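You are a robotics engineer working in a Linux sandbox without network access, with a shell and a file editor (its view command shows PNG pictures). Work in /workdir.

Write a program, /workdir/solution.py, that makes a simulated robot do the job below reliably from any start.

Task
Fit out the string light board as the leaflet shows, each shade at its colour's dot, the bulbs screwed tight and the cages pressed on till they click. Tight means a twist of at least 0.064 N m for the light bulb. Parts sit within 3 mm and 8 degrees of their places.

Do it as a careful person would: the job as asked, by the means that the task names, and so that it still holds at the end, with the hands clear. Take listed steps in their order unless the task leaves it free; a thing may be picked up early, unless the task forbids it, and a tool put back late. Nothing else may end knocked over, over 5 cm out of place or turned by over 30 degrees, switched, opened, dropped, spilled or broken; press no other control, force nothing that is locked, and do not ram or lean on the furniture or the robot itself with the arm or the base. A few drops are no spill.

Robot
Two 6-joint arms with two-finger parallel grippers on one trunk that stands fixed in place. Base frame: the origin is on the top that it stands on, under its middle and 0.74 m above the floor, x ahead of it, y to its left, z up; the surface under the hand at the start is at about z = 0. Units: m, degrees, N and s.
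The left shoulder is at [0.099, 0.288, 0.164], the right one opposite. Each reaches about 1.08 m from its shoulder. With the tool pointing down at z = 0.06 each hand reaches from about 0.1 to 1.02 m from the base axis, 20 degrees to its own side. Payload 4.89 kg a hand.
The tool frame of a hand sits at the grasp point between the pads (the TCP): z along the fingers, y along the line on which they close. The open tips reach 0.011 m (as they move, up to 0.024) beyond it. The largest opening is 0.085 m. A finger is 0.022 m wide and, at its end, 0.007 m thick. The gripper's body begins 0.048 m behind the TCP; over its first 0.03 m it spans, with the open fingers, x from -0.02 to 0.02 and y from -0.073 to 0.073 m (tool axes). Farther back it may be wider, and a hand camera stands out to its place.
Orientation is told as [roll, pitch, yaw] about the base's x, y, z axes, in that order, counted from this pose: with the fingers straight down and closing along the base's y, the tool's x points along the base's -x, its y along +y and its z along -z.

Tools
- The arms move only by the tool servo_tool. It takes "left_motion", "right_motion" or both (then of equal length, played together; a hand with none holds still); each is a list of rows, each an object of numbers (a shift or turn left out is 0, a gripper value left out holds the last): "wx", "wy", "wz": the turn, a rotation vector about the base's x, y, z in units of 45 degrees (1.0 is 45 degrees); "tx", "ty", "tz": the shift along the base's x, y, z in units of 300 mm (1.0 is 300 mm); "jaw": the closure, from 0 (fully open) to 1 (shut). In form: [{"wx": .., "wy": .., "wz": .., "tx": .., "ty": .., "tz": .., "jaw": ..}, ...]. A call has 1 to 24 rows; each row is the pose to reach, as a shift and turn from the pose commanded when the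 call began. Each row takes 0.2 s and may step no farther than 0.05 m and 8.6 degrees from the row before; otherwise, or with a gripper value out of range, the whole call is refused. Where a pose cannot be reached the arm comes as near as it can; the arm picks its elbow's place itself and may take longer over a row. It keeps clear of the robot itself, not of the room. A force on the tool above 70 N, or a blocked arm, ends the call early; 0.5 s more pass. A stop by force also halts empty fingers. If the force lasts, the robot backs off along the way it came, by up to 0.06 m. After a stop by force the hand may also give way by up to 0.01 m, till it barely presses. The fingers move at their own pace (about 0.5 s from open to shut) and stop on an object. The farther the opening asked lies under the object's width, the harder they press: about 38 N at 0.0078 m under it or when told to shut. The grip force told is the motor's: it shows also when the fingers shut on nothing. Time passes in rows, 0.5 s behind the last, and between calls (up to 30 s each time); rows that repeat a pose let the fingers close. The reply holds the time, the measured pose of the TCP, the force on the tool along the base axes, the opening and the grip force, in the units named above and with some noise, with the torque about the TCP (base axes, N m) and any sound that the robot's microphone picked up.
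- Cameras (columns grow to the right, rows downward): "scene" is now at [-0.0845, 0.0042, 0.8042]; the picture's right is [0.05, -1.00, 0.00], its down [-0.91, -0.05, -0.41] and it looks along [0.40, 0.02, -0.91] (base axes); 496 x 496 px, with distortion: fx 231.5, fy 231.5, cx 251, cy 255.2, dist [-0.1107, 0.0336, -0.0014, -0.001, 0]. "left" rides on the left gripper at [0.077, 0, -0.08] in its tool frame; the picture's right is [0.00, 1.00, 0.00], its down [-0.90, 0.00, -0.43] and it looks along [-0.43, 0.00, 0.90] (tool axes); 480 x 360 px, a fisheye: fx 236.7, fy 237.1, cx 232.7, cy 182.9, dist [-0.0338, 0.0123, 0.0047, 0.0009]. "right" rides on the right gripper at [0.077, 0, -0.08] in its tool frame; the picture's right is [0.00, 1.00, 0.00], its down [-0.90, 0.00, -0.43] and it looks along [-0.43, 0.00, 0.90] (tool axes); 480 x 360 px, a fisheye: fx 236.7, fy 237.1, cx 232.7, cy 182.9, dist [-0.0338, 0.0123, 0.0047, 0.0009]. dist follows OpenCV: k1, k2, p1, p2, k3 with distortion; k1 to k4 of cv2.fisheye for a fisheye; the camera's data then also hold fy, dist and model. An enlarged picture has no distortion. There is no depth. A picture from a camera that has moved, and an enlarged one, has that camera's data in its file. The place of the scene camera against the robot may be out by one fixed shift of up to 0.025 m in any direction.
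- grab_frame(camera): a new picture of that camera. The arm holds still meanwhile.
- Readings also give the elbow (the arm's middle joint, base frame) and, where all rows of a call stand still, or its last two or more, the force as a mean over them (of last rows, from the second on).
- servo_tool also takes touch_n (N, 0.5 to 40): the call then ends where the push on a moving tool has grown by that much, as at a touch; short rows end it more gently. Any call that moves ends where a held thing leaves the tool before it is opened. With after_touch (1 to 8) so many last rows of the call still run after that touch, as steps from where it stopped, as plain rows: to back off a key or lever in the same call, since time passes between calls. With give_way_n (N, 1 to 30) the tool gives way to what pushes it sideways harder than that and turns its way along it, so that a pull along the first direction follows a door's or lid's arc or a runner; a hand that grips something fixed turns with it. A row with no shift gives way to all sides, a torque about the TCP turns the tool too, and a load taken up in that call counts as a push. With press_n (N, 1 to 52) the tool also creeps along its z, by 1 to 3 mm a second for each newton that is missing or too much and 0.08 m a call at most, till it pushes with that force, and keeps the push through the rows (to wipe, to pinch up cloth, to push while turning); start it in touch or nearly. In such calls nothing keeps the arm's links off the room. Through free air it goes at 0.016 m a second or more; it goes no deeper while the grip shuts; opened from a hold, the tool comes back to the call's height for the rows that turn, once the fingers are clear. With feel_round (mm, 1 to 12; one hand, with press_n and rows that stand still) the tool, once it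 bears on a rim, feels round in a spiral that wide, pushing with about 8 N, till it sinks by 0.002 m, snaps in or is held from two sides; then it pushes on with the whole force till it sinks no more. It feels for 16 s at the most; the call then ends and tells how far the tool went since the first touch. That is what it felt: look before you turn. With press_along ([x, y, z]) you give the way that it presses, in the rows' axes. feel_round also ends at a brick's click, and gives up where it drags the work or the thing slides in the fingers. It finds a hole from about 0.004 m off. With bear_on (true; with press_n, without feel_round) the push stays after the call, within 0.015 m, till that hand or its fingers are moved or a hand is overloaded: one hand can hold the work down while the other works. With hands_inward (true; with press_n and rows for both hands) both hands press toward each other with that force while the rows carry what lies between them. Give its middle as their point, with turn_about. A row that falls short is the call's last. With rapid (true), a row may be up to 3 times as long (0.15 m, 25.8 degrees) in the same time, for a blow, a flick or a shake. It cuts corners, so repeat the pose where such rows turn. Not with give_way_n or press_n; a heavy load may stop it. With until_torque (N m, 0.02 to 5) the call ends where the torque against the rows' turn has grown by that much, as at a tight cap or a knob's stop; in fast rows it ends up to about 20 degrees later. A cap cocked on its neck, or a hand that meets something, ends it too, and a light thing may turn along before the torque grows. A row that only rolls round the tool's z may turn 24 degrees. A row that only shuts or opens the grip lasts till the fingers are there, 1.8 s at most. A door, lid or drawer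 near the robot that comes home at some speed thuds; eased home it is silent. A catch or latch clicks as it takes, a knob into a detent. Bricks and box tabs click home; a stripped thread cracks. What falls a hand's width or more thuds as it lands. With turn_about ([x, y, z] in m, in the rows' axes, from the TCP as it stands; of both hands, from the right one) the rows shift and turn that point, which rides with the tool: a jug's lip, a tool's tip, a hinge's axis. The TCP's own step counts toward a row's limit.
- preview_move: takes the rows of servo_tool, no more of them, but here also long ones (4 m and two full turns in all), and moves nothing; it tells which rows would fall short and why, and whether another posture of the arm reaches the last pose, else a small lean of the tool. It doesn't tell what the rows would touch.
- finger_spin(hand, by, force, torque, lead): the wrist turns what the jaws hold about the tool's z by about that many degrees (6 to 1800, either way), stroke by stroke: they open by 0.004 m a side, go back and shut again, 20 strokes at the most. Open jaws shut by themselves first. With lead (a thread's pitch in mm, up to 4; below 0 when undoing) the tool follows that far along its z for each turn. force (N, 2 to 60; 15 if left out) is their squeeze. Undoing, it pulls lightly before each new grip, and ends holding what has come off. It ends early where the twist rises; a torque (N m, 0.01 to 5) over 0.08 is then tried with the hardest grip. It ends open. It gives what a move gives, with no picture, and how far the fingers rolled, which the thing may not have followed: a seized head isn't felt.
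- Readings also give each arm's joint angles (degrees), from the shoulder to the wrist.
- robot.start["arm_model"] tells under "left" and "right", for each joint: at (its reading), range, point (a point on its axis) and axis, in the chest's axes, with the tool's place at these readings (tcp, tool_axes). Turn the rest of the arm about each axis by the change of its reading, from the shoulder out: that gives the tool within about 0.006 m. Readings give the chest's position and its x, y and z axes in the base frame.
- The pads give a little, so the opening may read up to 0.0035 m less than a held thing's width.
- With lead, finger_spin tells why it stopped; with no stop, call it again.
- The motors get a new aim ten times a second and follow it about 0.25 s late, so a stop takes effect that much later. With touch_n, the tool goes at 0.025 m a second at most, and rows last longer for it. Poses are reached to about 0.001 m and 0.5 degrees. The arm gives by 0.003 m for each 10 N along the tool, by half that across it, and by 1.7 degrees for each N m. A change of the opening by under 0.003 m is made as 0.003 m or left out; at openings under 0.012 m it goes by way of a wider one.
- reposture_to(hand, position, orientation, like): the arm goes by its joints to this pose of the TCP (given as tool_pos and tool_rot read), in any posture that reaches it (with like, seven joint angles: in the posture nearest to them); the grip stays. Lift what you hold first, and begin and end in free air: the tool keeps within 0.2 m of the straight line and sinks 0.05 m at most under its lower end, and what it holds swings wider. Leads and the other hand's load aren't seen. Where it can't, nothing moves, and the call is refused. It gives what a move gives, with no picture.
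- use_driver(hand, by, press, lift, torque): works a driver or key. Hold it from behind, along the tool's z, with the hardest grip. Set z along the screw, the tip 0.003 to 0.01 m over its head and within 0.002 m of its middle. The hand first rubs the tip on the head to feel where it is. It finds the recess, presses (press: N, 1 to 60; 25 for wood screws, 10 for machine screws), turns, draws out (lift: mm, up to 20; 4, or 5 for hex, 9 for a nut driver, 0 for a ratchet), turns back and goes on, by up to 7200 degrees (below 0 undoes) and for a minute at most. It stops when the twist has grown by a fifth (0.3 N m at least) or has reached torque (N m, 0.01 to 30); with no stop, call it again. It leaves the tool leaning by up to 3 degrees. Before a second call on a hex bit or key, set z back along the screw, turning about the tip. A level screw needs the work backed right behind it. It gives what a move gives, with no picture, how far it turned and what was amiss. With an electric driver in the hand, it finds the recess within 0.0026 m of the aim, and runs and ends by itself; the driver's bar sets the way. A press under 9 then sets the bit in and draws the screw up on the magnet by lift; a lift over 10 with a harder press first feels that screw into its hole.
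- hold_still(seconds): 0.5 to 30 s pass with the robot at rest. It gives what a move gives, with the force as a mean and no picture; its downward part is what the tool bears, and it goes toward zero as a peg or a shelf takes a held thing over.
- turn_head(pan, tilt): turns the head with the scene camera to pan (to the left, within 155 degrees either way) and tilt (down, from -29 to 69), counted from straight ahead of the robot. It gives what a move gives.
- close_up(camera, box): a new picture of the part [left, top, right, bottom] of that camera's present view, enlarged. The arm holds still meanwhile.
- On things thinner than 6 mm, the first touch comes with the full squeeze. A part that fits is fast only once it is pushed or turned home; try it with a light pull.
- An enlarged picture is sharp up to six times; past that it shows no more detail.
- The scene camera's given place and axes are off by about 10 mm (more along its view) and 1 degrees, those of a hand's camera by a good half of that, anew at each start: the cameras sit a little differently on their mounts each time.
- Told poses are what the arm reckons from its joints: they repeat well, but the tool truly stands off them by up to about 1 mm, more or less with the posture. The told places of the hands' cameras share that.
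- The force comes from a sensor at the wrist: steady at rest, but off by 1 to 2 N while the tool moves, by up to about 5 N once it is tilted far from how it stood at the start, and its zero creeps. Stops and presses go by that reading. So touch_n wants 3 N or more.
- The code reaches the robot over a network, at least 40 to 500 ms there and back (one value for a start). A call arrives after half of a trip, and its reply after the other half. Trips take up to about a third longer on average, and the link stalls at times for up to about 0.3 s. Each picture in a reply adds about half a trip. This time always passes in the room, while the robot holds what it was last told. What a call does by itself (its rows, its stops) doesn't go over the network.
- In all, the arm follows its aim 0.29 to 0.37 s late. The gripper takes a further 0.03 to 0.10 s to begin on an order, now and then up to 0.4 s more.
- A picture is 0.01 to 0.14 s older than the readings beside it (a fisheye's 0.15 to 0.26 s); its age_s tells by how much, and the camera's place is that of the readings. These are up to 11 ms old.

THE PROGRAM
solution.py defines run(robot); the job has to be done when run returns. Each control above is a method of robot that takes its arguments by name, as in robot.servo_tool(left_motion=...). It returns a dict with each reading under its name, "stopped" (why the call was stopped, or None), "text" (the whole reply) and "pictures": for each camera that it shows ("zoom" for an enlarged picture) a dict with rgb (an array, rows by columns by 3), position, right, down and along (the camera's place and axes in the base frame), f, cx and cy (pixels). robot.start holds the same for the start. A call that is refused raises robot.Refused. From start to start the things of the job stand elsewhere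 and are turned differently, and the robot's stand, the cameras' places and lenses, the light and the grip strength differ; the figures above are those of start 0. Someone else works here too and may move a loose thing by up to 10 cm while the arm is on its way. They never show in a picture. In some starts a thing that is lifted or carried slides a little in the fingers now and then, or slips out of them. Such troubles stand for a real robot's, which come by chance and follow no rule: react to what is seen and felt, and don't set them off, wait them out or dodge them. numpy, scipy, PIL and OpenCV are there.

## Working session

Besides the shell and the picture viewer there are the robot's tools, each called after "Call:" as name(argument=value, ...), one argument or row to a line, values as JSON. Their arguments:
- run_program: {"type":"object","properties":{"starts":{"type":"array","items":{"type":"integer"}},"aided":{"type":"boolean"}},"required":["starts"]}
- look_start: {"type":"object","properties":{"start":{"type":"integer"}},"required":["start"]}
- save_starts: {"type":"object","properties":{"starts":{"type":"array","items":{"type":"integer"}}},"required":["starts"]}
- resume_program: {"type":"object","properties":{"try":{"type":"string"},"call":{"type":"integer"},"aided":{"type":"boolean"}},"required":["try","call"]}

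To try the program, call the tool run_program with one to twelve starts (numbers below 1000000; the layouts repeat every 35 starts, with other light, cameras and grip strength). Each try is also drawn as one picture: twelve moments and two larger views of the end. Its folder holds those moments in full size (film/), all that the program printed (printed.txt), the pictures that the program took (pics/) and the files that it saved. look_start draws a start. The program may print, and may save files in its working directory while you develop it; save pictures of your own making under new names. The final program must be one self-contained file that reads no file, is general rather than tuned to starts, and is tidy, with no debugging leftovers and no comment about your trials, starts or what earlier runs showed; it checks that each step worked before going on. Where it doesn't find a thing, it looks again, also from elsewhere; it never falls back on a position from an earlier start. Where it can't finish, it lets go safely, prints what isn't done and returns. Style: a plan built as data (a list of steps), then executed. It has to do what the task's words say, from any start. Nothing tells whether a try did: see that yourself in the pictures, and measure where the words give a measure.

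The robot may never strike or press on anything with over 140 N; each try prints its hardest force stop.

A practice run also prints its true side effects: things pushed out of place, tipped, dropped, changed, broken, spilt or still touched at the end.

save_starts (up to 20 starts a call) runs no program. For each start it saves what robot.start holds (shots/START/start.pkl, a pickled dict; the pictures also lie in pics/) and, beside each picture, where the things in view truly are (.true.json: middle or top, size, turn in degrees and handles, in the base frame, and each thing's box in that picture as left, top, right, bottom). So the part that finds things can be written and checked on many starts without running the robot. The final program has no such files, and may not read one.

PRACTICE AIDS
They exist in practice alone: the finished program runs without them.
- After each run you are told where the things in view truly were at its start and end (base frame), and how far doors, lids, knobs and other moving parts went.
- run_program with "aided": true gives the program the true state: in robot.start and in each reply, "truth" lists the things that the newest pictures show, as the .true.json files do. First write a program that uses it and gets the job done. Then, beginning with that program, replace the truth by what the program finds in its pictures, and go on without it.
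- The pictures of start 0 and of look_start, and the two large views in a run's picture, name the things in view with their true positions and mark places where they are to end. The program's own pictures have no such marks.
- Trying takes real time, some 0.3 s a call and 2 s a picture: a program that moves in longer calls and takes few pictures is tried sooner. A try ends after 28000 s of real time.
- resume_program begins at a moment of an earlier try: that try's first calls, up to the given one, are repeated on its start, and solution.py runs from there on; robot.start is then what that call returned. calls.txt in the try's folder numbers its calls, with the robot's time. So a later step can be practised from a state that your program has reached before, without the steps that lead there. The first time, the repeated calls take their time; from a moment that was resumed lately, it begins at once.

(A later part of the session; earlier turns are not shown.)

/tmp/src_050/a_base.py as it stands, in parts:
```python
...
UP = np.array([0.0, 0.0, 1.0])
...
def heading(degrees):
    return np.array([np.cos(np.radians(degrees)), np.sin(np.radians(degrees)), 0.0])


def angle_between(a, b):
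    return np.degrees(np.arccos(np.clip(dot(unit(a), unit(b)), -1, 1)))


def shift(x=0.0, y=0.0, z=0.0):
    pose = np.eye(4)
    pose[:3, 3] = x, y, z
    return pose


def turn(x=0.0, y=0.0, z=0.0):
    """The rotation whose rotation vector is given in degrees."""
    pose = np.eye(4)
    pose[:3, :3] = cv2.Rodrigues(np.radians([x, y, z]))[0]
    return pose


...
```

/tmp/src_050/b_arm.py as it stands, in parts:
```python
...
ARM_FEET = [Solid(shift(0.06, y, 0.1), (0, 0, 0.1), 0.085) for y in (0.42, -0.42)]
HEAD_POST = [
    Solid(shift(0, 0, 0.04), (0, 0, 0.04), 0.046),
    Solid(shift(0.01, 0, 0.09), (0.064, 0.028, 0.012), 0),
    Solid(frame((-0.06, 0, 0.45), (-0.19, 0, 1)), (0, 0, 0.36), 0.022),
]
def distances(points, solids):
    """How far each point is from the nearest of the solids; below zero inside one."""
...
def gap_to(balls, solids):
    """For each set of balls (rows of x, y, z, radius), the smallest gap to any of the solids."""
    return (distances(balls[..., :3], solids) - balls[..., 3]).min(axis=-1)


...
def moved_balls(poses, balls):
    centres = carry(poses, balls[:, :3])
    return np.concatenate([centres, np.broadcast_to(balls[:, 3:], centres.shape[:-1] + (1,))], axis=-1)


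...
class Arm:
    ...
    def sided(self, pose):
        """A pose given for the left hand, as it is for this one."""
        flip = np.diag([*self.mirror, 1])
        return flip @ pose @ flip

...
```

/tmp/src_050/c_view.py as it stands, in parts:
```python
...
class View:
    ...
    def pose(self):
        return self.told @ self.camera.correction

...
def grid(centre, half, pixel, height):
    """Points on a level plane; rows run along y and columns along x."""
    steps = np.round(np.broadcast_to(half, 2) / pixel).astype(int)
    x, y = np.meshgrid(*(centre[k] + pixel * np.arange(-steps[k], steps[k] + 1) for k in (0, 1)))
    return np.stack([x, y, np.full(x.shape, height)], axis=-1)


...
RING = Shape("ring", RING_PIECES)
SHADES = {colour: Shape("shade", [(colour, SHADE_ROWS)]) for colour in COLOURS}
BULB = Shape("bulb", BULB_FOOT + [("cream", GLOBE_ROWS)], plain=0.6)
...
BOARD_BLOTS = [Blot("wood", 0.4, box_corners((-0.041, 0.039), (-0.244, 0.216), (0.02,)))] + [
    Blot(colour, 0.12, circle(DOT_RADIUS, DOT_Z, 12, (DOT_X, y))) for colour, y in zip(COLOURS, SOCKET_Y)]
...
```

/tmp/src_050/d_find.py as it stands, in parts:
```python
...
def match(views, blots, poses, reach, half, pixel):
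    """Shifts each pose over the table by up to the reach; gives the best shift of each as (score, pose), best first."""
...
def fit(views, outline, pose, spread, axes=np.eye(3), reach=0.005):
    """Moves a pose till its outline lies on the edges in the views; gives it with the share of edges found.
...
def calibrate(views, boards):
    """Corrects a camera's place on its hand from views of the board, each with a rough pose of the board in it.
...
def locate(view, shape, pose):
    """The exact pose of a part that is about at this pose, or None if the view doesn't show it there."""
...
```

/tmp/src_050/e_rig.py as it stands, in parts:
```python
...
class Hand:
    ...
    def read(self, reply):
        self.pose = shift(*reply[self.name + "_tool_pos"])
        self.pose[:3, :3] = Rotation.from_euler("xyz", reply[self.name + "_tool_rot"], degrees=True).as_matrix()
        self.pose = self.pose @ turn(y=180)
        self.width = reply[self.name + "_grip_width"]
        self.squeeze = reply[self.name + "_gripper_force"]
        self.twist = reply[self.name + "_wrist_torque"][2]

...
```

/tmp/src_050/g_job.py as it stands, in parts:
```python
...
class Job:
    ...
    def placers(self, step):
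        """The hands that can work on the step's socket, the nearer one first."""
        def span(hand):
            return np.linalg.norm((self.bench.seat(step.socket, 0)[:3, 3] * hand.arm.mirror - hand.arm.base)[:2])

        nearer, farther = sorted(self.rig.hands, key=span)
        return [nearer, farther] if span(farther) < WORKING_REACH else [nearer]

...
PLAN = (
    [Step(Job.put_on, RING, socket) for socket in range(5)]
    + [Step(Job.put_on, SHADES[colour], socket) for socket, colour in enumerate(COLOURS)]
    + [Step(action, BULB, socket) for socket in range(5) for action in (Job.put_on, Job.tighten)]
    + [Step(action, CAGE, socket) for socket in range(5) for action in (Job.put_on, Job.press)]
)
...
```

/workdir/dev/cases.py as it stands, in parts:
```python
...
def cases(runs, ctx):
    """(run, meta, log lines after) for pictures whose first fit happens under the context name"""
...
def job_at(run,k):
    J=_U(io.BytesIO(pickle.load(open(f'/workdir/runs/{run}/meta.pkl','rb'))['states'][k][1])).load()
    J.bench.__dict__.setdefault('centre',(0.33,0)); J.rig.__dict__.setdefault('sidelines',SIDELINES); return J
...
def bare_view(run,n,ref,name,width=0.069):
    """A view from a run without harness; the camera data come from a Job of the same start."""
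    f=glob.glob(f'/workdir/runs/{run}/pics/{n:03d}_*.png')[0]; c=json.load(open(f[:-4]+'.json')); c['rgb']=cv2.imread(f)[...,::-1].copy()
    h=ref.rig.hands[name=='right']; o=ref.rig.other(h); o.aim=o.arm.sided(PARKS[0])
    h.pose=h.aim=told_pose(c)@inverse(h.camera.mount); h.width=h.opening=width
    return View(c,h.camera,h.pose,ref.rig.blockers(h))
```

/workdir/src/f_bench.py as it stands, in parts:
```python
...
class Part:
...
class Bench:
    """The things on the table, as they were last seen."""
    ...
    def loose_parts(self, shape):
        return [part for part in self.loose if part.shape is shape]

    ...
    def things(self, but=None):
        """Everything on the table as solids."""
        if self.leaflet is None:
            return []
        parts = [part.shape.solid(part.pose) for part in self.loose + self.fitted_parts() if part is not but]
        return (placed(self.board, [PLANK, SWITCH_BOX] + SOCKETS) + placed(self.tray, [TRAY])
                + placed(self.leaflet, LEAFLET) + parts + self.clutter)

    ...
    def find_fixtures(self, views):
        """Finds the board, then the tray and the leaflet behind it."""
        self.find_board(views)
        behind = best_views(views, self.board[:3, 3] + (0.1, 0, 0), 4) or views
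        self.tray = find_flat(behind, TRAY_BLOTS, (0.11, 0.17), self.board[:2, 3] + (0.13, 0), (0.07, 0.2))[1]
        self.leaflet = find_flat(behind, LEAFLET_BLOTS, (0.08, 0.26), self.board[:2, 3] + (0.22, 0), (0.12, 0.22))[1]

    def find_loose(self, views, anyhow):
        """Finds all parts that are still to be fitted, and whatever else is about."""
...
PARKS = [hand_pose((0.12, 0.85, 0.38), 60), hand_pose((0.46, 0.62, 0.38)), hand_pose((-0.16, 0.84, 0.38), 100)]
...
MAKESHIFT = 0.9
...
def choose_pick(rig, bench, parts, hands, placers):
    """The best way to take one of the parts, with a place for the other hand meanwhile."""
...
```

```bash
cd /workdir && cat > /tmp/v2.py <<'P'
exec(open('/workdir/dev/lib.py').read()); exec(open('/workdir/dev/cases.py').read())
import time,sys
J=job_at('037_start153',6); b=J.bench; b.clutter=[]; b.mishaps=[]
for h in J.rig.hands: h.aim=h.arm.sided(PARKS[0]); h.opening=0.085
shape={'shade':SHADES['yellow'],'ring':RING}[sys.argv[1]]
ys=np.arange(0,0.34,0.03)
print('     '+' '.join(f'{y*1e3:7.0f}' for y in ys))
for x in np.arange(0.14,-0.03,-0.02):
    row=[]
    for y in ys:
        p=Part(shape,shift(x,y,shape.half_length)); b.loose=[p]
        if distances(np.array([x,y,0.01]),HEAD_POST+ARM_FEET)<shape.radius: row.append('     ##'); continue
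        try:
            k=choose_pick(J.rig,b,[p],J.rig.hands,J.rig.hands); row.append(f'{k.hand.name[0]}{angle_between(k.tool[:3,2],-UP):2.0f}{"*" if k.hold.cost>=MAKESHIFT else " "}{min(k.gap*1e3,99):3.0f}')
        except Setback: row.append('      -')
    print(f'{x*1e3:4.0f} '+' '.join(row),flush=True)
P
(time timeout 500 python3 /tmp/v2.py shade) > /tmp/o1 2>&1 & (time timeout 500 python3 /tmp/v2.py ring) > /tmp/o2 2>&1; wait; cat /tmp/o1 /tmp/o2
```

```text
           0      30      60      90     120     150     180     210     240     270     300     330
 140 r 0  14 r 0  18 l 0  24 l 0  29 l 0  20 r 0  76 r 0  65 r 0  36 r 0  42 r 0  32 l30  49 r30  30
 120 r15  19 r15  20 r 0  17 l 0  23 r 0  44 r 0  74 r 0  62 r 0  32 r 0  43 r 0  24 r30  27      ##
 100 l30  20 l30  20 l15  19 r 0  21 r 0  42 r 0  68 r 0  61 r 0  39 r 0  32 l30  61 r30  31      ##
  80 r30  16 l30  18 l30  24 l 0  17 r 0  32 r 0  61 r 0  62 r 0  32 r 0  36 r15  29 r30  32      ##
  60      ##      ## l30  19 l 0  13 l 0  26 r 0  57 r 0  65 r 0  36 r 0  32 l30  59 r30  31      ##
  40      ##      ##      ## l 0  10 l 0  26 r 0  56 r 0  71 r 0  43 r 0  34 r15  30 r30  25      ##
  20      ##      ##      ## l 0   9 l 0  20 l15  31 r 0  78 r 0  51 r 0  39 r15  34 r30  28      ##
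   0      ##      ##      ## l 0  10 l 0  19 l15  20 r 0  85 r 0  62 r 0  39 r 0  23 r30  42      ##
 -20      ##      ##      ## l 0  10 l 0  20 l15  29 r 0  85 r 0  74 r 0  51 r 0  32 l30  51 r30  23

real	0m46.914s
user	0m45.268s
sys	0m1.305s
           0      30      60      90     120     150     180     210     240     270     300     330
 140 r 0  16 r 0  19 l 0  25 l 0  29 l 0  21 r 0  78 r 0  65 r 0  36 r 0  42 r 0  32 l30  47 r30  26
 120 r15  20 r 0   8 l 0  19 l 0  23 r 0  47 r 0  76 r 0  62 r 0  32 r 0  43 r 0  24 r30  26 l50* 18
 100 l30  20 l30  23 r 0   8 r 0  25 r 0  46 r 0  73 r 0  61 r 0  39 r 0  32 l30  58 r30  28      ##
  80 r30  19 l30  21 l30  27 l 0  17 r 0  38 r 0  66 r 0  62 r 0  32 r 0  37 l30  56 r30  28      ##
  60      ## r30   9 r30  26 l 0  14 l 0  27 r 0  62 r 0  65 r 0  36 r 0  32 l30  56 r30  27      ##
  40      ##      ## r30  15 l 0  11 l 0  27 r 0  61 r 0  71 r 0  43 r 0  35 r15  30 r30  23      ##
  20      ##      ##      ## l 0  11 l 0  25 l15  31 r 0  78 r 0  51 r 0  39 l30  58 r30  21      ##
   0      ##      ##      ## l 0  11 l 0  20 l15  21 r 0  86 r 0  62 r 0  39 r 0  23 r30  38 l40* 15
 -20      ##      ##      ## l 0  10 l 0  19 l 0  31 r 0  85 r 0  74 r 0  52 r 0  32 l30  48 r30  21

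real	0m47.025s
user	0m45.135s
sys	0m1.403s
```

```bash
cd /workdir && sed -n '176,232p' runs/050_start220/calls.txt | awk '{printf "%s@%s:%s  ", $1,$2,substr($4,1,5)}'; echo; cat tools/lab.py | head -20; python3 tools/lab.py 050_start220 4 320 165 240; sed -n 1,322p src/d_find.py | grep -n "def " 
```

```text
176@306.4:servo  177@308.7:servo  178@314.6:servo  179@319.5:servo  180@319.6:close  181@321.7:servo  182@328.4:servo  183@331.0:servo  184@337.7:servo  185@342.1:servo  186@342.1:close  187@343.3:servo  188@344.2:servo  189@347.6:servo  190@349.1:servo  191@350.6:servo  192@356.4:servo  193@357.5:servo  194@357.6:close  195@358.9:servo  196@360.4:servo  197@361.9:servo  198@363.0:servo  199@365.0:servo  200@365.1:close  201@367.4:servo  202@367.5:close  203@368.6:servo  204@369.6:servo  205@372.9:servo  206@374.4:servo  207@375.8:servo  208@379.3:servo  209@379.4:close  210@380.6:servo  211@381.7:servo  212@382.9:servo  213@384.2:servo  214@385.8:servo  215@386.9:servo  216@388.3:servo  217@388.3:close  218@395.9:servo  219@400.0:servo  220@407.6:servo  221@411.9:servo  222@411.9:close  223@413.1:servo  224@414.0:servo  225@417.3:servo  226@418.8:servo  227@420.4:servo  228@426.2:servo  229@427.1:servo  230@427.2:close  231@428.4:servo  232@429.8:servo  
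import sys,os,cv2,numpy as np,json
run,cols,size=sys.argv[1],int(sys.argv[2]),int(sys.argv[3]); lo,hi=int(sys.argv[4]),int(sys.argv[5])
import glob
fs=[f for f in sorted(glob.glob(f'/workdir/runs/{run}/pics/*.png'),key=lambda f:int(os.path.basename(f).split('_')[0])) if lo<=int(os.path.basename(f).split('_')[0])<=hi and ('zoom' in f or len(sys.argv)>6)]
W=np.zeros((-(-len(fs)//cols)*size,cols*size,3),np.uint8)
for k,f in enumerate(fs):
    im=cv2.imread(f); s=size/max(im.shape[:2]); im=cv2.resize(im,None,fx=s,fy=s,interpolation=cv2.INTER_AREA)
    c=json.load(open(f[:-4]+'.json')); t=os.path.basename(f).split('_')[0]+' '+','.join(f'{x*1e3:.0f}' for x in c['position'])
    cv2.putText(im,t,(3,13),0,0.42,(0,0,0),3); cv2.putText(im,t,(3,13),0,0.42,(0,255,255),1)
    W[k//cols*size:k//cols*size+im.shape[0],k%cols*size:k%cols*size+im.shape[1]]=im
cv2.imwrite('/tmp/m.png',W)
8:def shadow(points, eye, height):
14:def stencil(blot, pose, eye, height, half, pixel):
18:    def fill(points):
31:def match(views, blots, poses, reach, half, pixel):
57:def find_flat(views, blots, half, centre, reach, pixel=0.004):
64:def edge_offsets(view, points, normals, colours, reach):
84:def robust_step(jacobian, offsets, weights, scale, prior_rows, prior_offsets):
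94:def nudged(pose, step):
101:def fit(views, outline, pose, spread, axes=np.eye(3), reach=0.005):
131:def by_support(fitted):
135:def by_credit(fitted):
141:def best_fit(views, shape, guesses, spread, axes=np.eye(3)):
151:def dot_outline(eye):
159:def tray_outline(eye):
172:def fit_board(views, pose, reach=0.005):
177:def fit_tray(views, pose, reach):
183:def calibrate(views, boards):
191:    def errors(step):
203:def dot_sightings(view, board):
216:def resting_poses(shape, centre, anyhow=False):
218:    def lying(tilt, height, step=15):
233:def match_resting(views, shape, centre, anyhow, reach):
237:def locate(view, shape, pose):
252:def settled(view, shape, pose):
263:def high_side(view, middle):
271:def best_views(views, point, count=3):
278:def plan_map(views, colour, points, steepness=6):
287:def find_parts(views, centre, shape, ignore, anyhow):
307:def find_clutter(views, centre, known):
```

```bash
cd /workdir && ls runs/050_start220/pics | sed -n '1,200p' | grep png | tr '\n' ' ' | cut -c1-1500; sed -n 212,322p src/d_find.py
```

```text
000_left.png 000_right.png 000_scene.png 006_left.png 009_left.png 011_left.png 013_left.png 016_left.png 018_left.png 022_right.png 025_right.png 027_right.png 029_right.png 032_right.png 034_right.png 037_right.png 039_right.png 041_right.png 044_right.png 046_right.png 049_right.png 051_right.png 054_right.png 063_left.png 065_left.png 068_left.png 070_left.png 073_left.png 075_left.png 078_left.png 080_left.png 083_zoom.png 093_zoom.png 098_zoom.png 101_zoom.png 109_zoom.png 115_zoom.png 117_zoom.png 125_zoom.png 131_zoom.png 133_zoom.png 141_zoom.png 148_zoom.png 161_zoom.png 164_zoom.png 171_zoom.png 177_zoom.png 180_zoom.png 190_zoom.png 198_zoom.png 200_zoom.png 213_zoom.png 220_zoom.png 229_zoom.png 235_zoom.png 237_zoom.png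 245_zoom.png 253_zoom.png 259_zoom.png 268_zoom.png 274_zoom.png 276_zoom.png 284_zoom.png 292_zoom.png 294_zoom.png 352_zoom.png 354_zoom.png 362_zoom.png 369_zoom.png 370_zoom.png 411_zoom.png 413_zoom.png 421_zoom.png 428_zoom.png 429_zoom.png 470_zoom.png 472_zoom.png 480_zoom.png 491_zoom.png 492_zoom.png 539_zoom.png 541_zoom.png 549_zoom.png 555_zoom.png 556_zoom.png 563_zoom.png 572_zoom.png 583_zoom.png 590_zoom.png 591_zoom.png 601_zoom.png 609_zoom.png 622_zoom.png 628_zoom.png 629_zoom.png 636_zoom.png 645_zoom.png 656_zoom.png 662_zoom.png 663_zoom.png 
    normals = normals @ back[:3, :3].T
    return rims[good], unit(normals - dot(normals, rays)[:, None] * rays)[good]


def resting_poses(shape, centre, anyhow=False):
    """The ways a part usually rests at a place on the table; with anyhow, also on top of things and leaning."""
    def lying(tilt, height, step=15):
        return [frame((*centre[:2], height), (turn(z=yaw) @ turn(y=tilt))[:3, 2]) for yaw in range(0, 360, step)]

    upright = shape.half_length + (0.007 if shape is BULB else 0)
    poses = [shift(*centre[:2], upright)] + ([] if shape.flat else lying(90, shape.radius))
    if shape is BULB or anyhow:
        foot = shape.half_length, shape.radius * (0.3 if shape is BULB else 1), 0
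        for tilt in (25, 45, 68, 90) if shape.flat else (45,):
            poses += lying(tilt, dot(heading(tilt), foot), 30)
    if anyhow:
        poses += [shift(*centre[:2], shape.half_length + 0.02)] + lying(90, shape.radius + 0.015, 30)
        poses += [frame((*centre[:2], shape.half_length), -UP)]
    return poses


def match_resting(views, shape, centre, anyhow, reach):
    return match(views, shape.blots, resting_poses(shape, centre, anyhow), reach, 1.6 * shape.size + 0.012, 0.002)


def locate(view, shape, pose):
    """The exact pose of a part that is about at this pose, or None if the view doesn't show it there."""
    spread, best = (0.008, 0.008, 0.004, 12, 12, 12), (pose, 0.0)
    for anyhow in (False, True):
        likely = [guess for _, guess in match_resting([view], shape, pose[:3, 3], anyhow, 0.032)]
        found = best_fit([view], shape, [pose] + likely[:4 if anyhow else 2], spread)
        end_for_end = [guess for guess in likely if dot(guess[:3, 2], found[0][:3, 2]) < -0.9][:2]
        best = max(best, found, key=by_credit)
        if shape is not RING:
            best = max(best, best_fit([view], shape, end_for_end + [found[0] @ turn(x=180)], spread), key=by_credit)
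        if best[1] > max(shape.plain, SURE):
            break
    return settled(view, shape, best[0]) if best[1] > shape.plain else None


def settled(view, shape, pose):
    """A pose that is nearly one of rest on the table is fitted again as just that."""
    if shape is RING and pose[2, 2] < 0:
        pose = pose @ turn(x=180)
    standing = resting_poses(shape, pose[:3, 3])[0]
    for rest in (standing, frame((*pose[:2, 3], shape.radius), pose[:3, 2] * (1, 1, 0))):
        if abs(rest[2, 3] - pose[2, 3]) < 0.0035 and angle_between(rest[:3, 2], pose[:3, 2]) < 7:
            return fit([view], shape.outline, rest, (0.005, 0.005, 0.0001, 0.1, 0.1, 8), reach=0.003)[0]
    return pose


def high_side(view, middle):
    """The heading of the high side of a ring that hangs cocked about this pose."""
    guesses = [middle @ turn(z=high) @ shift(-0.0035) @ turn(y=-31) for high in range(0, 360, 30)]
    pose, _ = max((fit([view], RING.outline, guess, (0.001, 0.001, 0.001, 4, 4, 4)) for guess in guesses),
                  key=by_support)
    return np.degrees(np.arctan2(-pose[1, 2], -pose[0, 2]))


def best_views(views, point, count=3):
    """The views that look most steeply at the point and see all round it."""
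    around = point + circle(0.025, 0, 8)
    useful = [view for view in views if view.sees(around).sum() >= 6]
    return sorted(useful, key=lambda view: angle_between(view.origin - point, UP))[:count]


def plan_map(views, colour, points, steepness=6):
    """The likeness to a colour on a grid, as a mean over the views that see each point, the steep ones foremost."""
    total, weight = 0.0, 1e-6
    for view in views:
        steep = unit(view.origin - points)[..., 2] ** steepness * view.sees(points)
        total, weight = total + steep * likeness(colour, view.colours(points)), weight + steep
    return (total / weight).astype(np.float32)


def find_parts(views, centre, shape, ignore, anyhow):
    """The poses that parts of a shape may have as (score, pose); none inside the solids to be ignored."""
    pixel = 0.003
    points = grid(centre, AREA_HALF, pixel, 0.8 * shape.half_length)
    width = int(1.7 * shape.radius / pixel) | 1
    blobs = cv2.blur(plan_map(views, shape.colour, points), (width, width))
    blobs[distances(points, ignore) < 0] = 0
    found = []
    for _ in range(30):
        _, best, _, (column, row) = cv2.minMaxLoc(blobs)
        if best < (0.12 if shape is RING else 0.25):
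            break
        seed = points[row, column]
        cv2.circle(blobs, (column, row), int((shape.radius + 0.008) / pixel), 0, -1)
        steep = best_views(views, seed)
        if steep:
            found += match_resting(steep, shape, seed, anyhow, 0.024)
    return [(score, pose) for score, pose in found if score > 0.15 and distances(pose[:3, 3], ignore) > 0]


def find_clutter(views, centre, known):
    """Boxes round whatever else stands on the table."""
    pixel, height = 0.004, 0.07
    points = grid(centre, AREA_HALF, pixel, 0.008)
    like = plan_map(views, "anything", points, 2)
    glare = np.minimum(cv2.morphologyEx(like, cv2.MORPH_OPEN, np.ones((13, 13))), 0.5)
    taken = (like > 0.5 + 0.7 * glare) & (distances(points, known) > 0.02)
    taken = cv2.morphologyEx(taken.astype(np.uint8), cv2.MORPH_OPEN, np.ones((3, 3)))
    boxes = []
    for contour in cv2.findContours(taken, cv2.RETR_EXTERNAL, cv2.CHAIN_APPROX_SIMPLE)[0]:
        middle, size, yaw = cv2.minAreaRect(contour)
        pose = shift(*(points[0, 0, :2] + pixel * np.array(middle)), height / 2) @ turn(z=yaw)
        boxes.append(Solid(pose, (*(pixel * np.array(size) / 2), height / 2), pixel))
    return boxes
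```

```bash
cd /workdir && python3 tools/lab.py 050_start220 4 360 213 268
```

```text
(no output)
```

View /tmp/m.png

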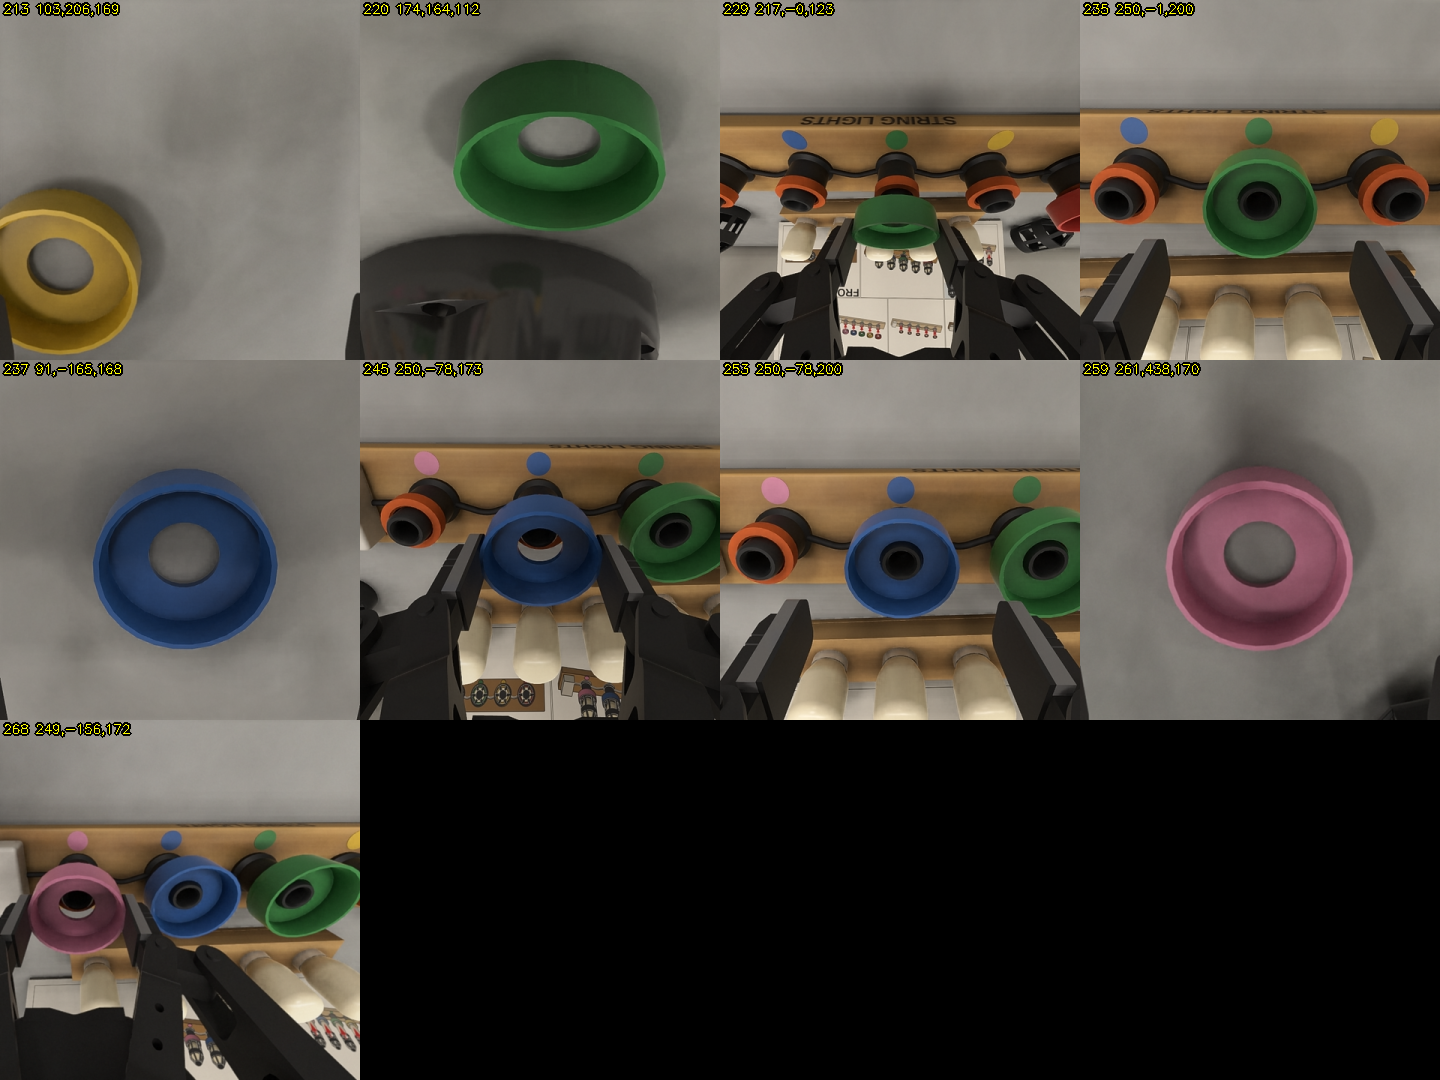

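```bash
cd /workdir && cat > /tmp/v3.py <<'P'
exec(open('/workdir/dev/lib.py').read()); exec(open('/workdir/dev/cases.py').read())
J=job_at('037_start153',6)
for name in ('left','right'):
    h=J.rig.hands[name=='right']; h.camera.correction=np.eye(4)
    c=json.load(open(glob.glob('runs/050_start220/pics/000_'+name+'.json')[0]))
    h.camera.greys=[]
    for f in sorted(glob.glob(f'runs/050_start220/pics/0[0-3]?_{name}.png'))[1:]:
        bare_view('050_start220',int(os.path.basename(f)[:3]),J,name)
    sh=SHADES['yellow']
    v=bare_view('050_start220',200,J,name,0.076); p=locate(v,sh,shift(0.101,0.129,0.009)); print(name,p[:3,3].round(4), h.pose[:3,3].round(3))
    v=bare_view('050_start220',213,J,name,0.076); q=locate(v,sh,p); print(name,None if q is None else (q[:3,3].round(4),q[:3,2].round(2), fit([v],sh.outline,q,(0.001,)*3+(1,)*3)[1]), sh.plain)
P
python3 /tmp/v3.py; sed -n 98,150p src/d_find.py
```

```text
left [0.0944 0.1321 0.0188] [0.101 0.129 0.088]
left (array([0.0567, 0.1062, 0.0085]), array([ 0., -0.,  1.]), np.float64(0.7674418604651163)) 0.5
right [0.095  0.1321 0.0141] [0.101 0.128 0.088]
right (array([0.0567, 0.1062, 0.0085]), array([ 0., -0.,  1.]), np.float64(0.7674418604651163)) 0.5
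    return moved


def fit(views, outline, pose, spread, axes=np.eye(3), reach=0.005):
    """Moves a pose till its outline lies on the edges in the views; gives it with the share of edges found.

    spread: how far it may shift along (m) and turn about (degrees) each of the axes.
    """
    first, support = pose, 0.0
    prior = np.kron(np.eye(2), axes.T) / np.r_[spread[:3], np.radians(spread[3:])][:, None]
    for share in (1, 0.7, 0.45, 0.3, 0.2, 0.2):
        rows = []
        for view in views:
            points, normals, colours = outline(carry(inverse(pose), view.origin))
            points, normals = carry(pose, points), normals @ pose[:3, :3].T
            seen = view.sees(points)
            if seen.sum() > 5:
                points, normals = points[seen], normals[seen]
                rows.append(np.column_stack([
                    normals, np.cross(points - pose[:3, 3], normals),
                    *edge_offsets(view, points, normals, colours[seen], share * reach),
                    view.pixel_size(points), np.where(np.isin(colours[seen], COLOURLESS), 0.3, 1)]))
        if not rows:
            return first, 0.0
        rows = np.concatenate(rows)
        scale = np.maximum(0.5 * share * reach, 0.6 * rows[:, 8])
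        so_far = np.r_[pose[:3, 3] - first[:3, 3], np.radians(turn_between(first, pose))]
        step = robust_step(rows[:, :6], rows[:, 6], rows[:, 7], scale, prior, -prior @ so_far)
        close = np.abs(rows[:, 6] - rows[:, :6] @ step) < np.maximum(0.0007, rows[:, 8])
        pose, support = nudged(pose, step), np.sum(rows[:, 7] * rows[:, 9] * close) / max(rows[:, 9].sum(), 30)
    return pose, support


def by_support(fitted):
    return fitted[1]


def by_credit(fitted):
    """A fit's support, less a little if it has the part upside down."""
    pose, support = fitted
    return support - 0.05 * (pose[2, 2] < -0.7)


def best_fit(views, shape, guesses, spread, axes=np.eye(3)):
    """The fit of a part that finds the most edges, from the guesses tried in turn till one is beyond doubt."""
    best = guesses[0], 0.0
    for guess in guesses:
        best = max(best, fit(views, shape.outline, guess, spread, axes), key=by_support)
        if best[1] > min(1.7 * shape.plain, 0.85):
            break
    return best
```

```bash
cd /workdir && cat > /tmp/v4.py <<'P'
exec(open('/workdir/dev/lib.py').read()); exec(open('/workdir/dev/cases.py').read())
runs=[os.path.basename(d) for d in sorted(glob.glob('runs/037_*')+glob.glob('runs/041_*'))][:20]
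ims=[]
for run in runs:
    J=job_at(run,0); b=J.bench
    pts=grid((0.28,0),(0.36,0.8),0.005,0.01)
    im=np.full(pts.shape[:2]+(3,),230,np.uint8)
    im[distances(pts,b.clutter)<0]=(60,60,220)
    im[distances(pts,HEAD_POST+ARM_FEET)<0]=(90,90,90)
    im[distances(pts,[s for s in b.things() if not any(s is c for c in b.clutter)])<0]=(200,120,30)
    im=np.ascontiguousarray(im.transpose(1,0,2)[::-1,::-1]); cv2.putText(im,run[4:],(3,12),0,0.4,(0,0,0),1); im[-1]=0; im[:,-1]=0
    ims.append(im)
cv2.imwrite('/tmp/m.png',np.vstack([np.hstack(ims[k:k+4]) for k in range(0,20,4)]))
P
python3 /tmp/v4.py; grep -n "AREA_" src/*.py | head -5
```

```text
src/d_find.py:3:AREA_X, AREA_HALF = 0.33, (0.34, 0.72)    # the part of the table that is searched
src/d_find.py:290:    points = grid(centre, AREA_HALF, pixel, 0.8 * shape.half_length)
src/d_find.py:310:    points = grid(centre, AREA_HALF, pixel, 0.008)
src/f_bench.py:23:        self.centre = (AREA_X, 0.0)    # of the area to search
src/g_job.py:40:        self.bench.centre, self.rig.sidelines = (AREA_X, aside), placed(shift(y=aside), SIDELINES)Traceback (most recent call last):
  File "/tmp/v4.py", line 5, in <module>
    J=job_at(run,0); b=J.bench
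  File "<string>", line 26, in job_at
KeyError: 0
```

View /tmp/m.png

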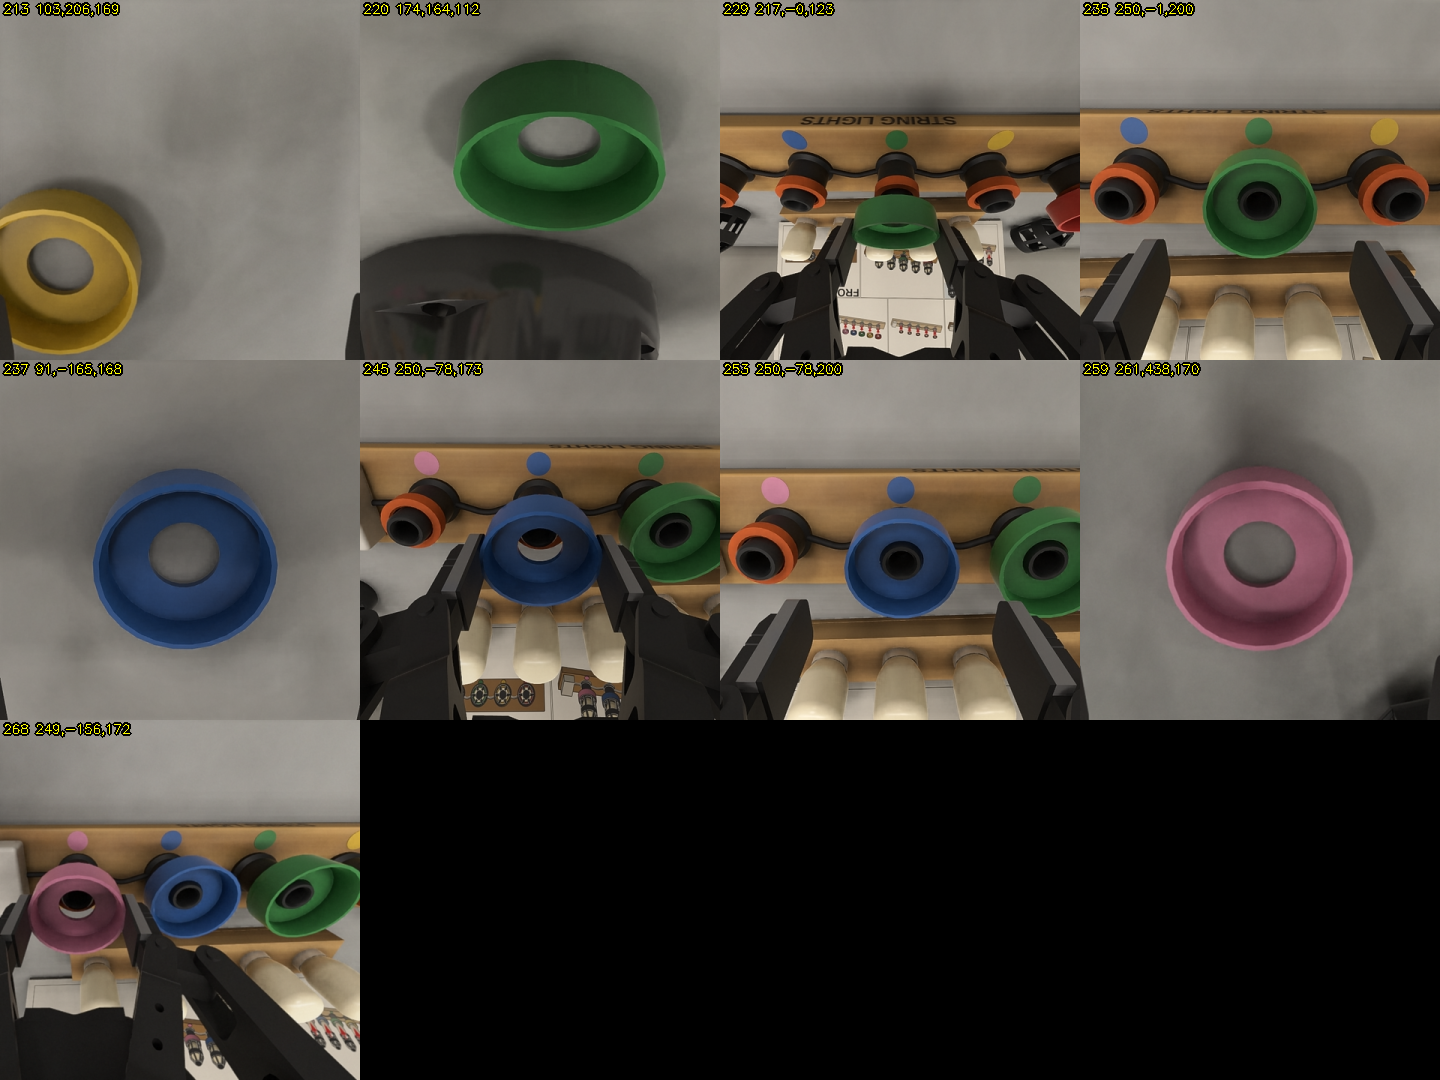

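```bash
cd /workdir && cat > /tmp/sv.py <<'P'
exec(open('/workdir/dev/lib.py').read()); exec(open('/workdir/dev/cases.py').read())
def resurvey(run, ref='037_start153', n=6):
    J=job_at(ref,6); J.bench=b=Bench(); views=[]
    for h in J.rig.hands: h.camera.correction=np.eye(4); h.camera.greys=[]
    for name in ('left','right'):
        fs=sorted(glob.glob(f'/workdir/runs/{run}/pics/*_{name}.png'))[1:]
        views+=[bare_view(run,int(os.path.basename(f)[:3]),J,name,0.085) for f in fs[:n]]
    b.find_fixtures(views); b.find_loose(views,False)
    for h in J.rig.hands: h.aim=h.arm.sided(PARKS[0]); h.opening=0.085
    return J,views
def plan_pic(b,tag,px=0.005):
    pts=grid((0.28,0),(0.36,0.8),px,0.01)
    im=np.full(pts.shape[:2]+(3,),230,np.uint8)
    im[distances(pts,b.clutter)<0]=(60,60,220)
    im[distances(pts,HEAD_POST+ARM_FEET)<0]=(90,90,90)
    im[distances(pts*(1,1,0.5),[s for s in b.things() if not any(s is c for c in b.clutter)])<0]=(200,120,30)
    im=np.ascontiguousarray(im.transpose(1,0,2)[::-1,::-1]); cv2.putText(im,tag,(3,12),0,0.4,(0,0,0),1); im[-1]=0; im[:,-1]=0
    return im
P
cat > /tmp/v4.py <<'P'
exec(open('/tmp/sv.py').read())
runs=[os.path.basename(d) for d in sorted(glob.glob('runs/037_*')+glob.glob('runs/041_*')) if 'start29' not in d][:19]
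ims=[plan_pic(job_at(run,0).bench,run[4:]) for run in runs]
J,views=resurvey('050_start220'); ims.append(plan_pic(J.bench,'220'))
cv2.imwrite('/tmp/m.png',np.vstack([np.hstack(ims[k:k+4]) for k in range(0,20,4)]))
p=J.bench.loose_parts(SHADES['yellow'])[0]; p.pose=shift(0.0567,0.1062,0.0085)
try: print(choose_pick(J.rig,J.bench,[p],J.rig.hands,J.rig.hands).gap)
except Setback as e: print(e)
P
python3 /tmp/v4.py
```

```text
0.021296222715047282
```

View /tmp/m.png

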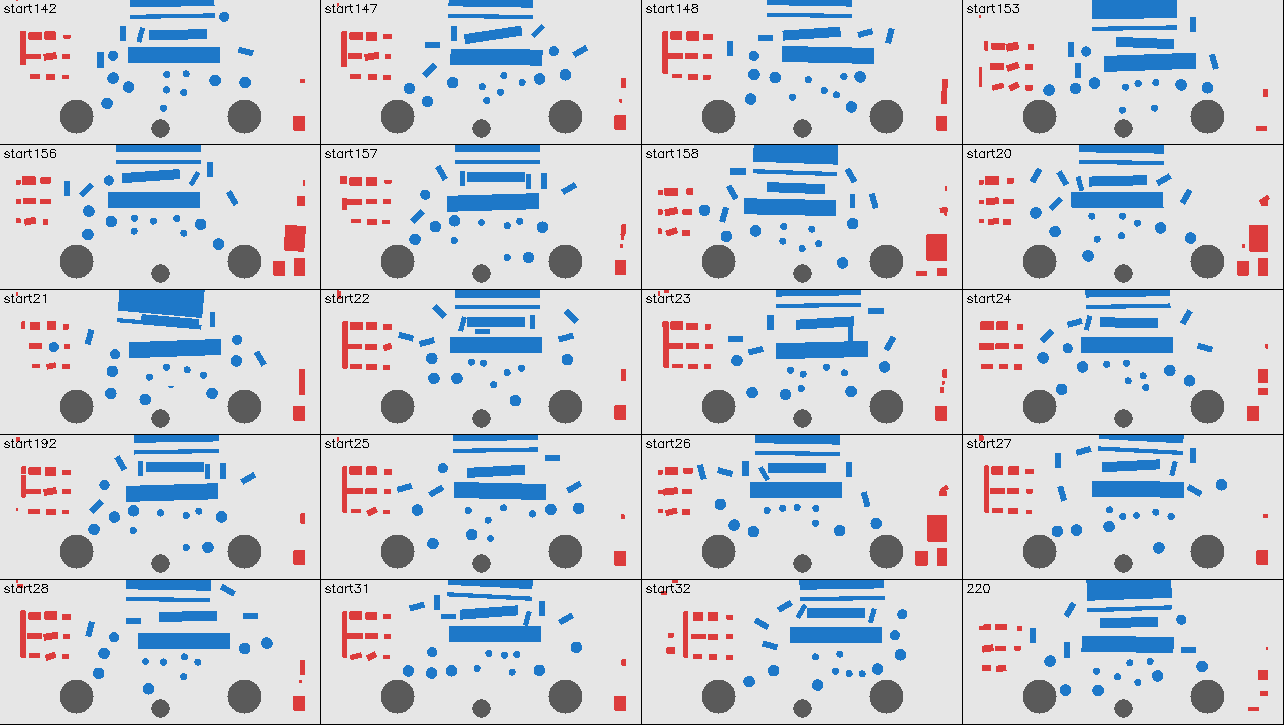

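```bash
cd /workdir && cat > /tmp/v5.py <<'P'
exec(open('/tmp/sv.py').read())
run='050_start220'
J,views=resurvey(run); b=J.bench
for name in ('right','left'):
    h=J.rig.hands[name=='right']
    fs=sorted(glob.glob(f'/workdir/runs/{run}/pics/*_{name}.png'))[7:]
    vs=[bare_view(run,int(os.path.basename(f)[:3]),J,name,0.085) for f in fs]
    board,_=calibrate(vs,[match([v],BOARD_BLOTS[1:],[b.board],0.016,(0.06,0.18),0.0015)[0][1] for v in vs])
    board,ag=calibrate(vs,[board]*len(vs)); print(name,len(vs),ag,h.camera.correction[:3,3].round(4))
sh=SHADES['yellow']
print(json.load(open(f'/workdir/runs/{run}/pics/213_zoom.json')).keys())
for name in ('right','left'):
    v=bare_view(run,200,J,name,0.076); p=locate(v,sh,shift(0.101,0.129,0.009)); print(name,p[:3,3].round(4))
    for w in (0.076,0.069):
        v=bare_view(run,213,J,name,w); q=locate(v,sh,p); print('  ',None if q is None else (q[:3,3].round(4),q[:3,2].round(2), fit([v],sh.outline,q,(0.001,)*3+(1,)*3)[1]))
    if q is not None:
        part=b.loose_parts(sh)[0]; part.pose=q; b.loose=[x for x in b.loose if x.shape is not RING]
        for h in J.rig.hands: h.aim=h.arm.sided(PARKS[0]); h.opening=0.085
        try: k=choose_pick(J.rig,b,[part],J.rig.hands,J.rig.hands); print(k.hand.name,k.gap)
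        except Setback as e: print(e)
P
python3 /tmp/v5.py
```

```text
right 8 0.7898209236569275 [ 0.0023  0.0037 -0.0031]
left 8 0.8364485981308412 [-0.0019  0.001   0.013 ]
dict_keys(['position', 'right', 'down', 'along', 'f', 'cx', 'cy', 'age_s'])
right [0.0981 0.135  0.0136]
   (array([0.0593, 0.1011, 0.0085]), array([0., 0., 1.]), np.float64(0.9444444444444444))
   (array([0.0593, 0.1011, 0.0085]), array([0., 0., 1.]), np.float64(0.9540229885057471))
left 0.018008174740528526
left [0.1023 0.1289 0.0085]
   None
   None
```

```bash
cd /workdir && cat >> /tmp/v5.py <<'P'
_bf=best_fit
def best_fit(*a,**k):
    r=_bf(*a,**k); print('     fit',r[0][:3,3].round(4),r[0][:3,2].round(2),round(r[1],2)); return r
rng=np.random.default_rng(0); c0=J.rig.hands[0].camera.correction
for t in range(8):
    J.rig.hands[0].camera.correction=c0@shift(*rng.normal(0,0.0003,3))
    v=bare_view(run,213,J,'left',0.076); q=locate(v,sh,shift(*(np.array([0.1023,0.1289,0.0085])+rng.normal(0,0.001,3)*(1,1,0))))
    print(None if q is None else (q[:3,3].round(4),q[:3,2].round(2)))
    if q is not None:
        part.pose=q
        for h in J.rig.hands: h.aim=h.arm.sided(PARKS[0]); h.opening=0.085
        try: k=choose_pick(J.rig,b,[part],J.rig.hands,J.rig.hands); print(k.hand.name,k.gap)
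        except Setback as e: print(e)
P
python3 /tmp/v5.py | tail -45
```

```text
   (array([0.0593, 0.1011, 0.0085]), array([0., 0., 1.]), np.float64(0.9540229885057471))
left 0.018008174740528526
left [0.1023 0.1289 0.0085]
   None
   None
     fit [0.0797 0.1361 0.0086] [0. 0. 1.] 0.04
     fit [0.0795 0.1352 0.0087] [-0.  0. -1.] 0.04
     fit [0.0705 0.1122 0.029 ] [0.99 0.07 0.11] 0.33
     fit [0.0702 0.1183 0.0439] [-1.   -0.06 -0.04] 0.37
None
     fit [0.0664 0.1056 0.0091] [0.01 0.02 1.  ] 0.18
     fit [0.0634 0.1067 0.0091] [ 0.   -0.05 -1.  ] 0.12
     fit [0.0708 0.1118 0.0291] [0.99 0.06 0.11] 0.33
     fit [0.0679 0.1172 0.0441] [-1.    0.   -0.09] 0.44
None
     fit [0.0791 0.1361 0.0085] [0.01 0.   1.  ] 0.04
     fit [0.0783 0.1354 0.0087] [-0.01  0.01 -1.  ] 0.05
     fit [0.0696 0.1124 0.029 ] [-0.99 -0.07 -0.11] 0.3
     fit [0.07   0.1186 0.0438] [1.   0.07 0.02] 0.41
None
     fit [0.1056 0.1287 0.0084] [ 0. -0.  1.] 0.04
     fit [0.1059 0.1281 0.0084] [-0.01 -0.   -1.  ] 0.04
     fit [0.0727 0.1116 0.0288] [1.   0.05 0.03] 0.28
     fit [0.0705 0.1179 0.044 ] [-1.   -0.03 -0.07] 0.38
None
     fit [0.0663 0.1058 0.009 ] [0.01 0.02 1.  ] 0.19
     fit [0.0633 0.107  0.0091] [ 0.01 -0.05 -1.  ] 0.12
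     fit [0.0704 0.1185 0.0443] [ 0.85  0.53 -0.01] 0.36
     fit [0.0693 0.1184 0.0443] [-0.85 -0.52 -0.04] 0.34
None
     fit [0.1048 0.1297 0.0083] [-0. -0.  1.] 0.04
     fit [0.1045 0.1303 0.0083] [ 0.    0.01 -1.  ] 0.04
     fit [0.0724 0.1121 0.0288] [1.   0.05 0.02] 0.28
     fit [0.0703 0.1183 0.0438] [-1.   -0.05 -0.06] 0.38
None
     fit [0.0796 0.1359 0.0085] [ 0. -0.  1.] 0.04
     fit [0.0791 0.1352 0.0085] [-0.    0.01 -1.  ] 0.05
     fit [0.0725 0.112  0.0287] [1.   0.05 0.02] 0.27
     fit [0.0708 0.1185 0.0439] [-1.   -0.07 -0.06] 0.39
None
     fit [0.0665 0.1056 0.0091] [0.01 0.02 1.  ] 0.21
     fit [0.0634 0.1068 0.0091] [ 0.01 -0.06 -1.  ] 0.14
     fit [0.0707 0.1181 0.0436] [1.   0.07 0.03] 0.46
     fit [0.0696 0.1178 0.0438] [-0.99 -0.06 -0.08] 0.43
None
```

```bash
cd /workdir && grep -l "make way" runs/0[345]*/printed.txt; cat > /tmp/v6.py <<'P'
exec(open('/workdir/dev/lib.py').read()); exec(open('/workdir/dev/cases.py').read())
import time,sys
rng=np.random.default_rng(int(sys.argv[1])); T=time.time()
runs=[os.path.basename(d) for d in sorted(glob.glob('runs/037_*')+glob.glob('runs/041_*')+glob.glob('runs/045_*'))]
from collections import Counter
C=Counter()
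while time.time()-T<240:
    run=runs[rng.integers(len(runs))]; k=int(rng.choice([0,2,4,5,6,7,8,9,10,14,18,20,22,24,26,28]))
    try: J=job_at(run,k)
    except Exception: continue
    b=J.bench; st=PLAN[k]; b.mishaps=[]
    parts=b.loose_parts(st.shape)
    if not parts: continue
    p=parts[rng.integers(len(parts))]
    if st.shape is BULB and p.pose[2,2]>0.9: continue
    b.loose=[q for q in b.loose if q is p or q.shape is not st.shape]
    for _ in range(30):
        d=rng.uniform(0.04,0.1)*heading(rng.uniform(0,360)); q=shift(*(p.pose[:3,3]+d))@turn(z=rng.uniform(-40,40))@shift(*-p.pose[:3,3])@p.pose
        if gap_to(moved_balls(q,st.shape.balls),b.things(p)+HEAD_POST+ARM_FEET)>0.004 and q[0,3]>0: break
    else: continue
    p.pose=q; res='ok'
    try:
        pk=choose_pick(J.rig,b,[p],J.rig.hands,J.placers(st))
        res='tight' if pk.gap<-0.007 else 'makeshift' if pk.hold.cost>=MAKESHIFT else 'ok'
    except Setback: res='noway'
    C[st.shape.kind,res]+=1
    if res in('noway','tight'): print(run,k,st.shape.kind,res,q[:3,3].round(3),q[:3,2].round(2),flush=True)
print(sorted(C.items()))
P
python3 /tmp/v6.py 1 > /tmp/o1 2>&1 & python3 /tmp/v6.py 2 > /tmp/o2 2>&1; wait; cat /tmp/o1 /tmp/o2
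```

```text
runs/034_start110/printed.txt
runs/047_start48/printed.txt
runs/048_start48/printed.txt
runs/050_start118/printed.txt
[(('bulb', 'makeshift'), 12), (('bulb', 'ok'), 32), (('cage', 'makeshift'), 14), (('cage', 'ok'), 160), (('ring', 'makeshift'), 1), (('ring', 'ok'), 117), (('shade', 'makeshift'), 1), (('shade', 'ok'), 171)]
[(('bulb', 'makeshift'), 16), (('bulb', 'ok'), 33), (('cage', 'makeshift'), 16), (('cage', 'ok'), 148), (('ring', 'ok'), 87), (('shade', 'makeshift'), 4), (('shade', 'ok'), 172)]
```

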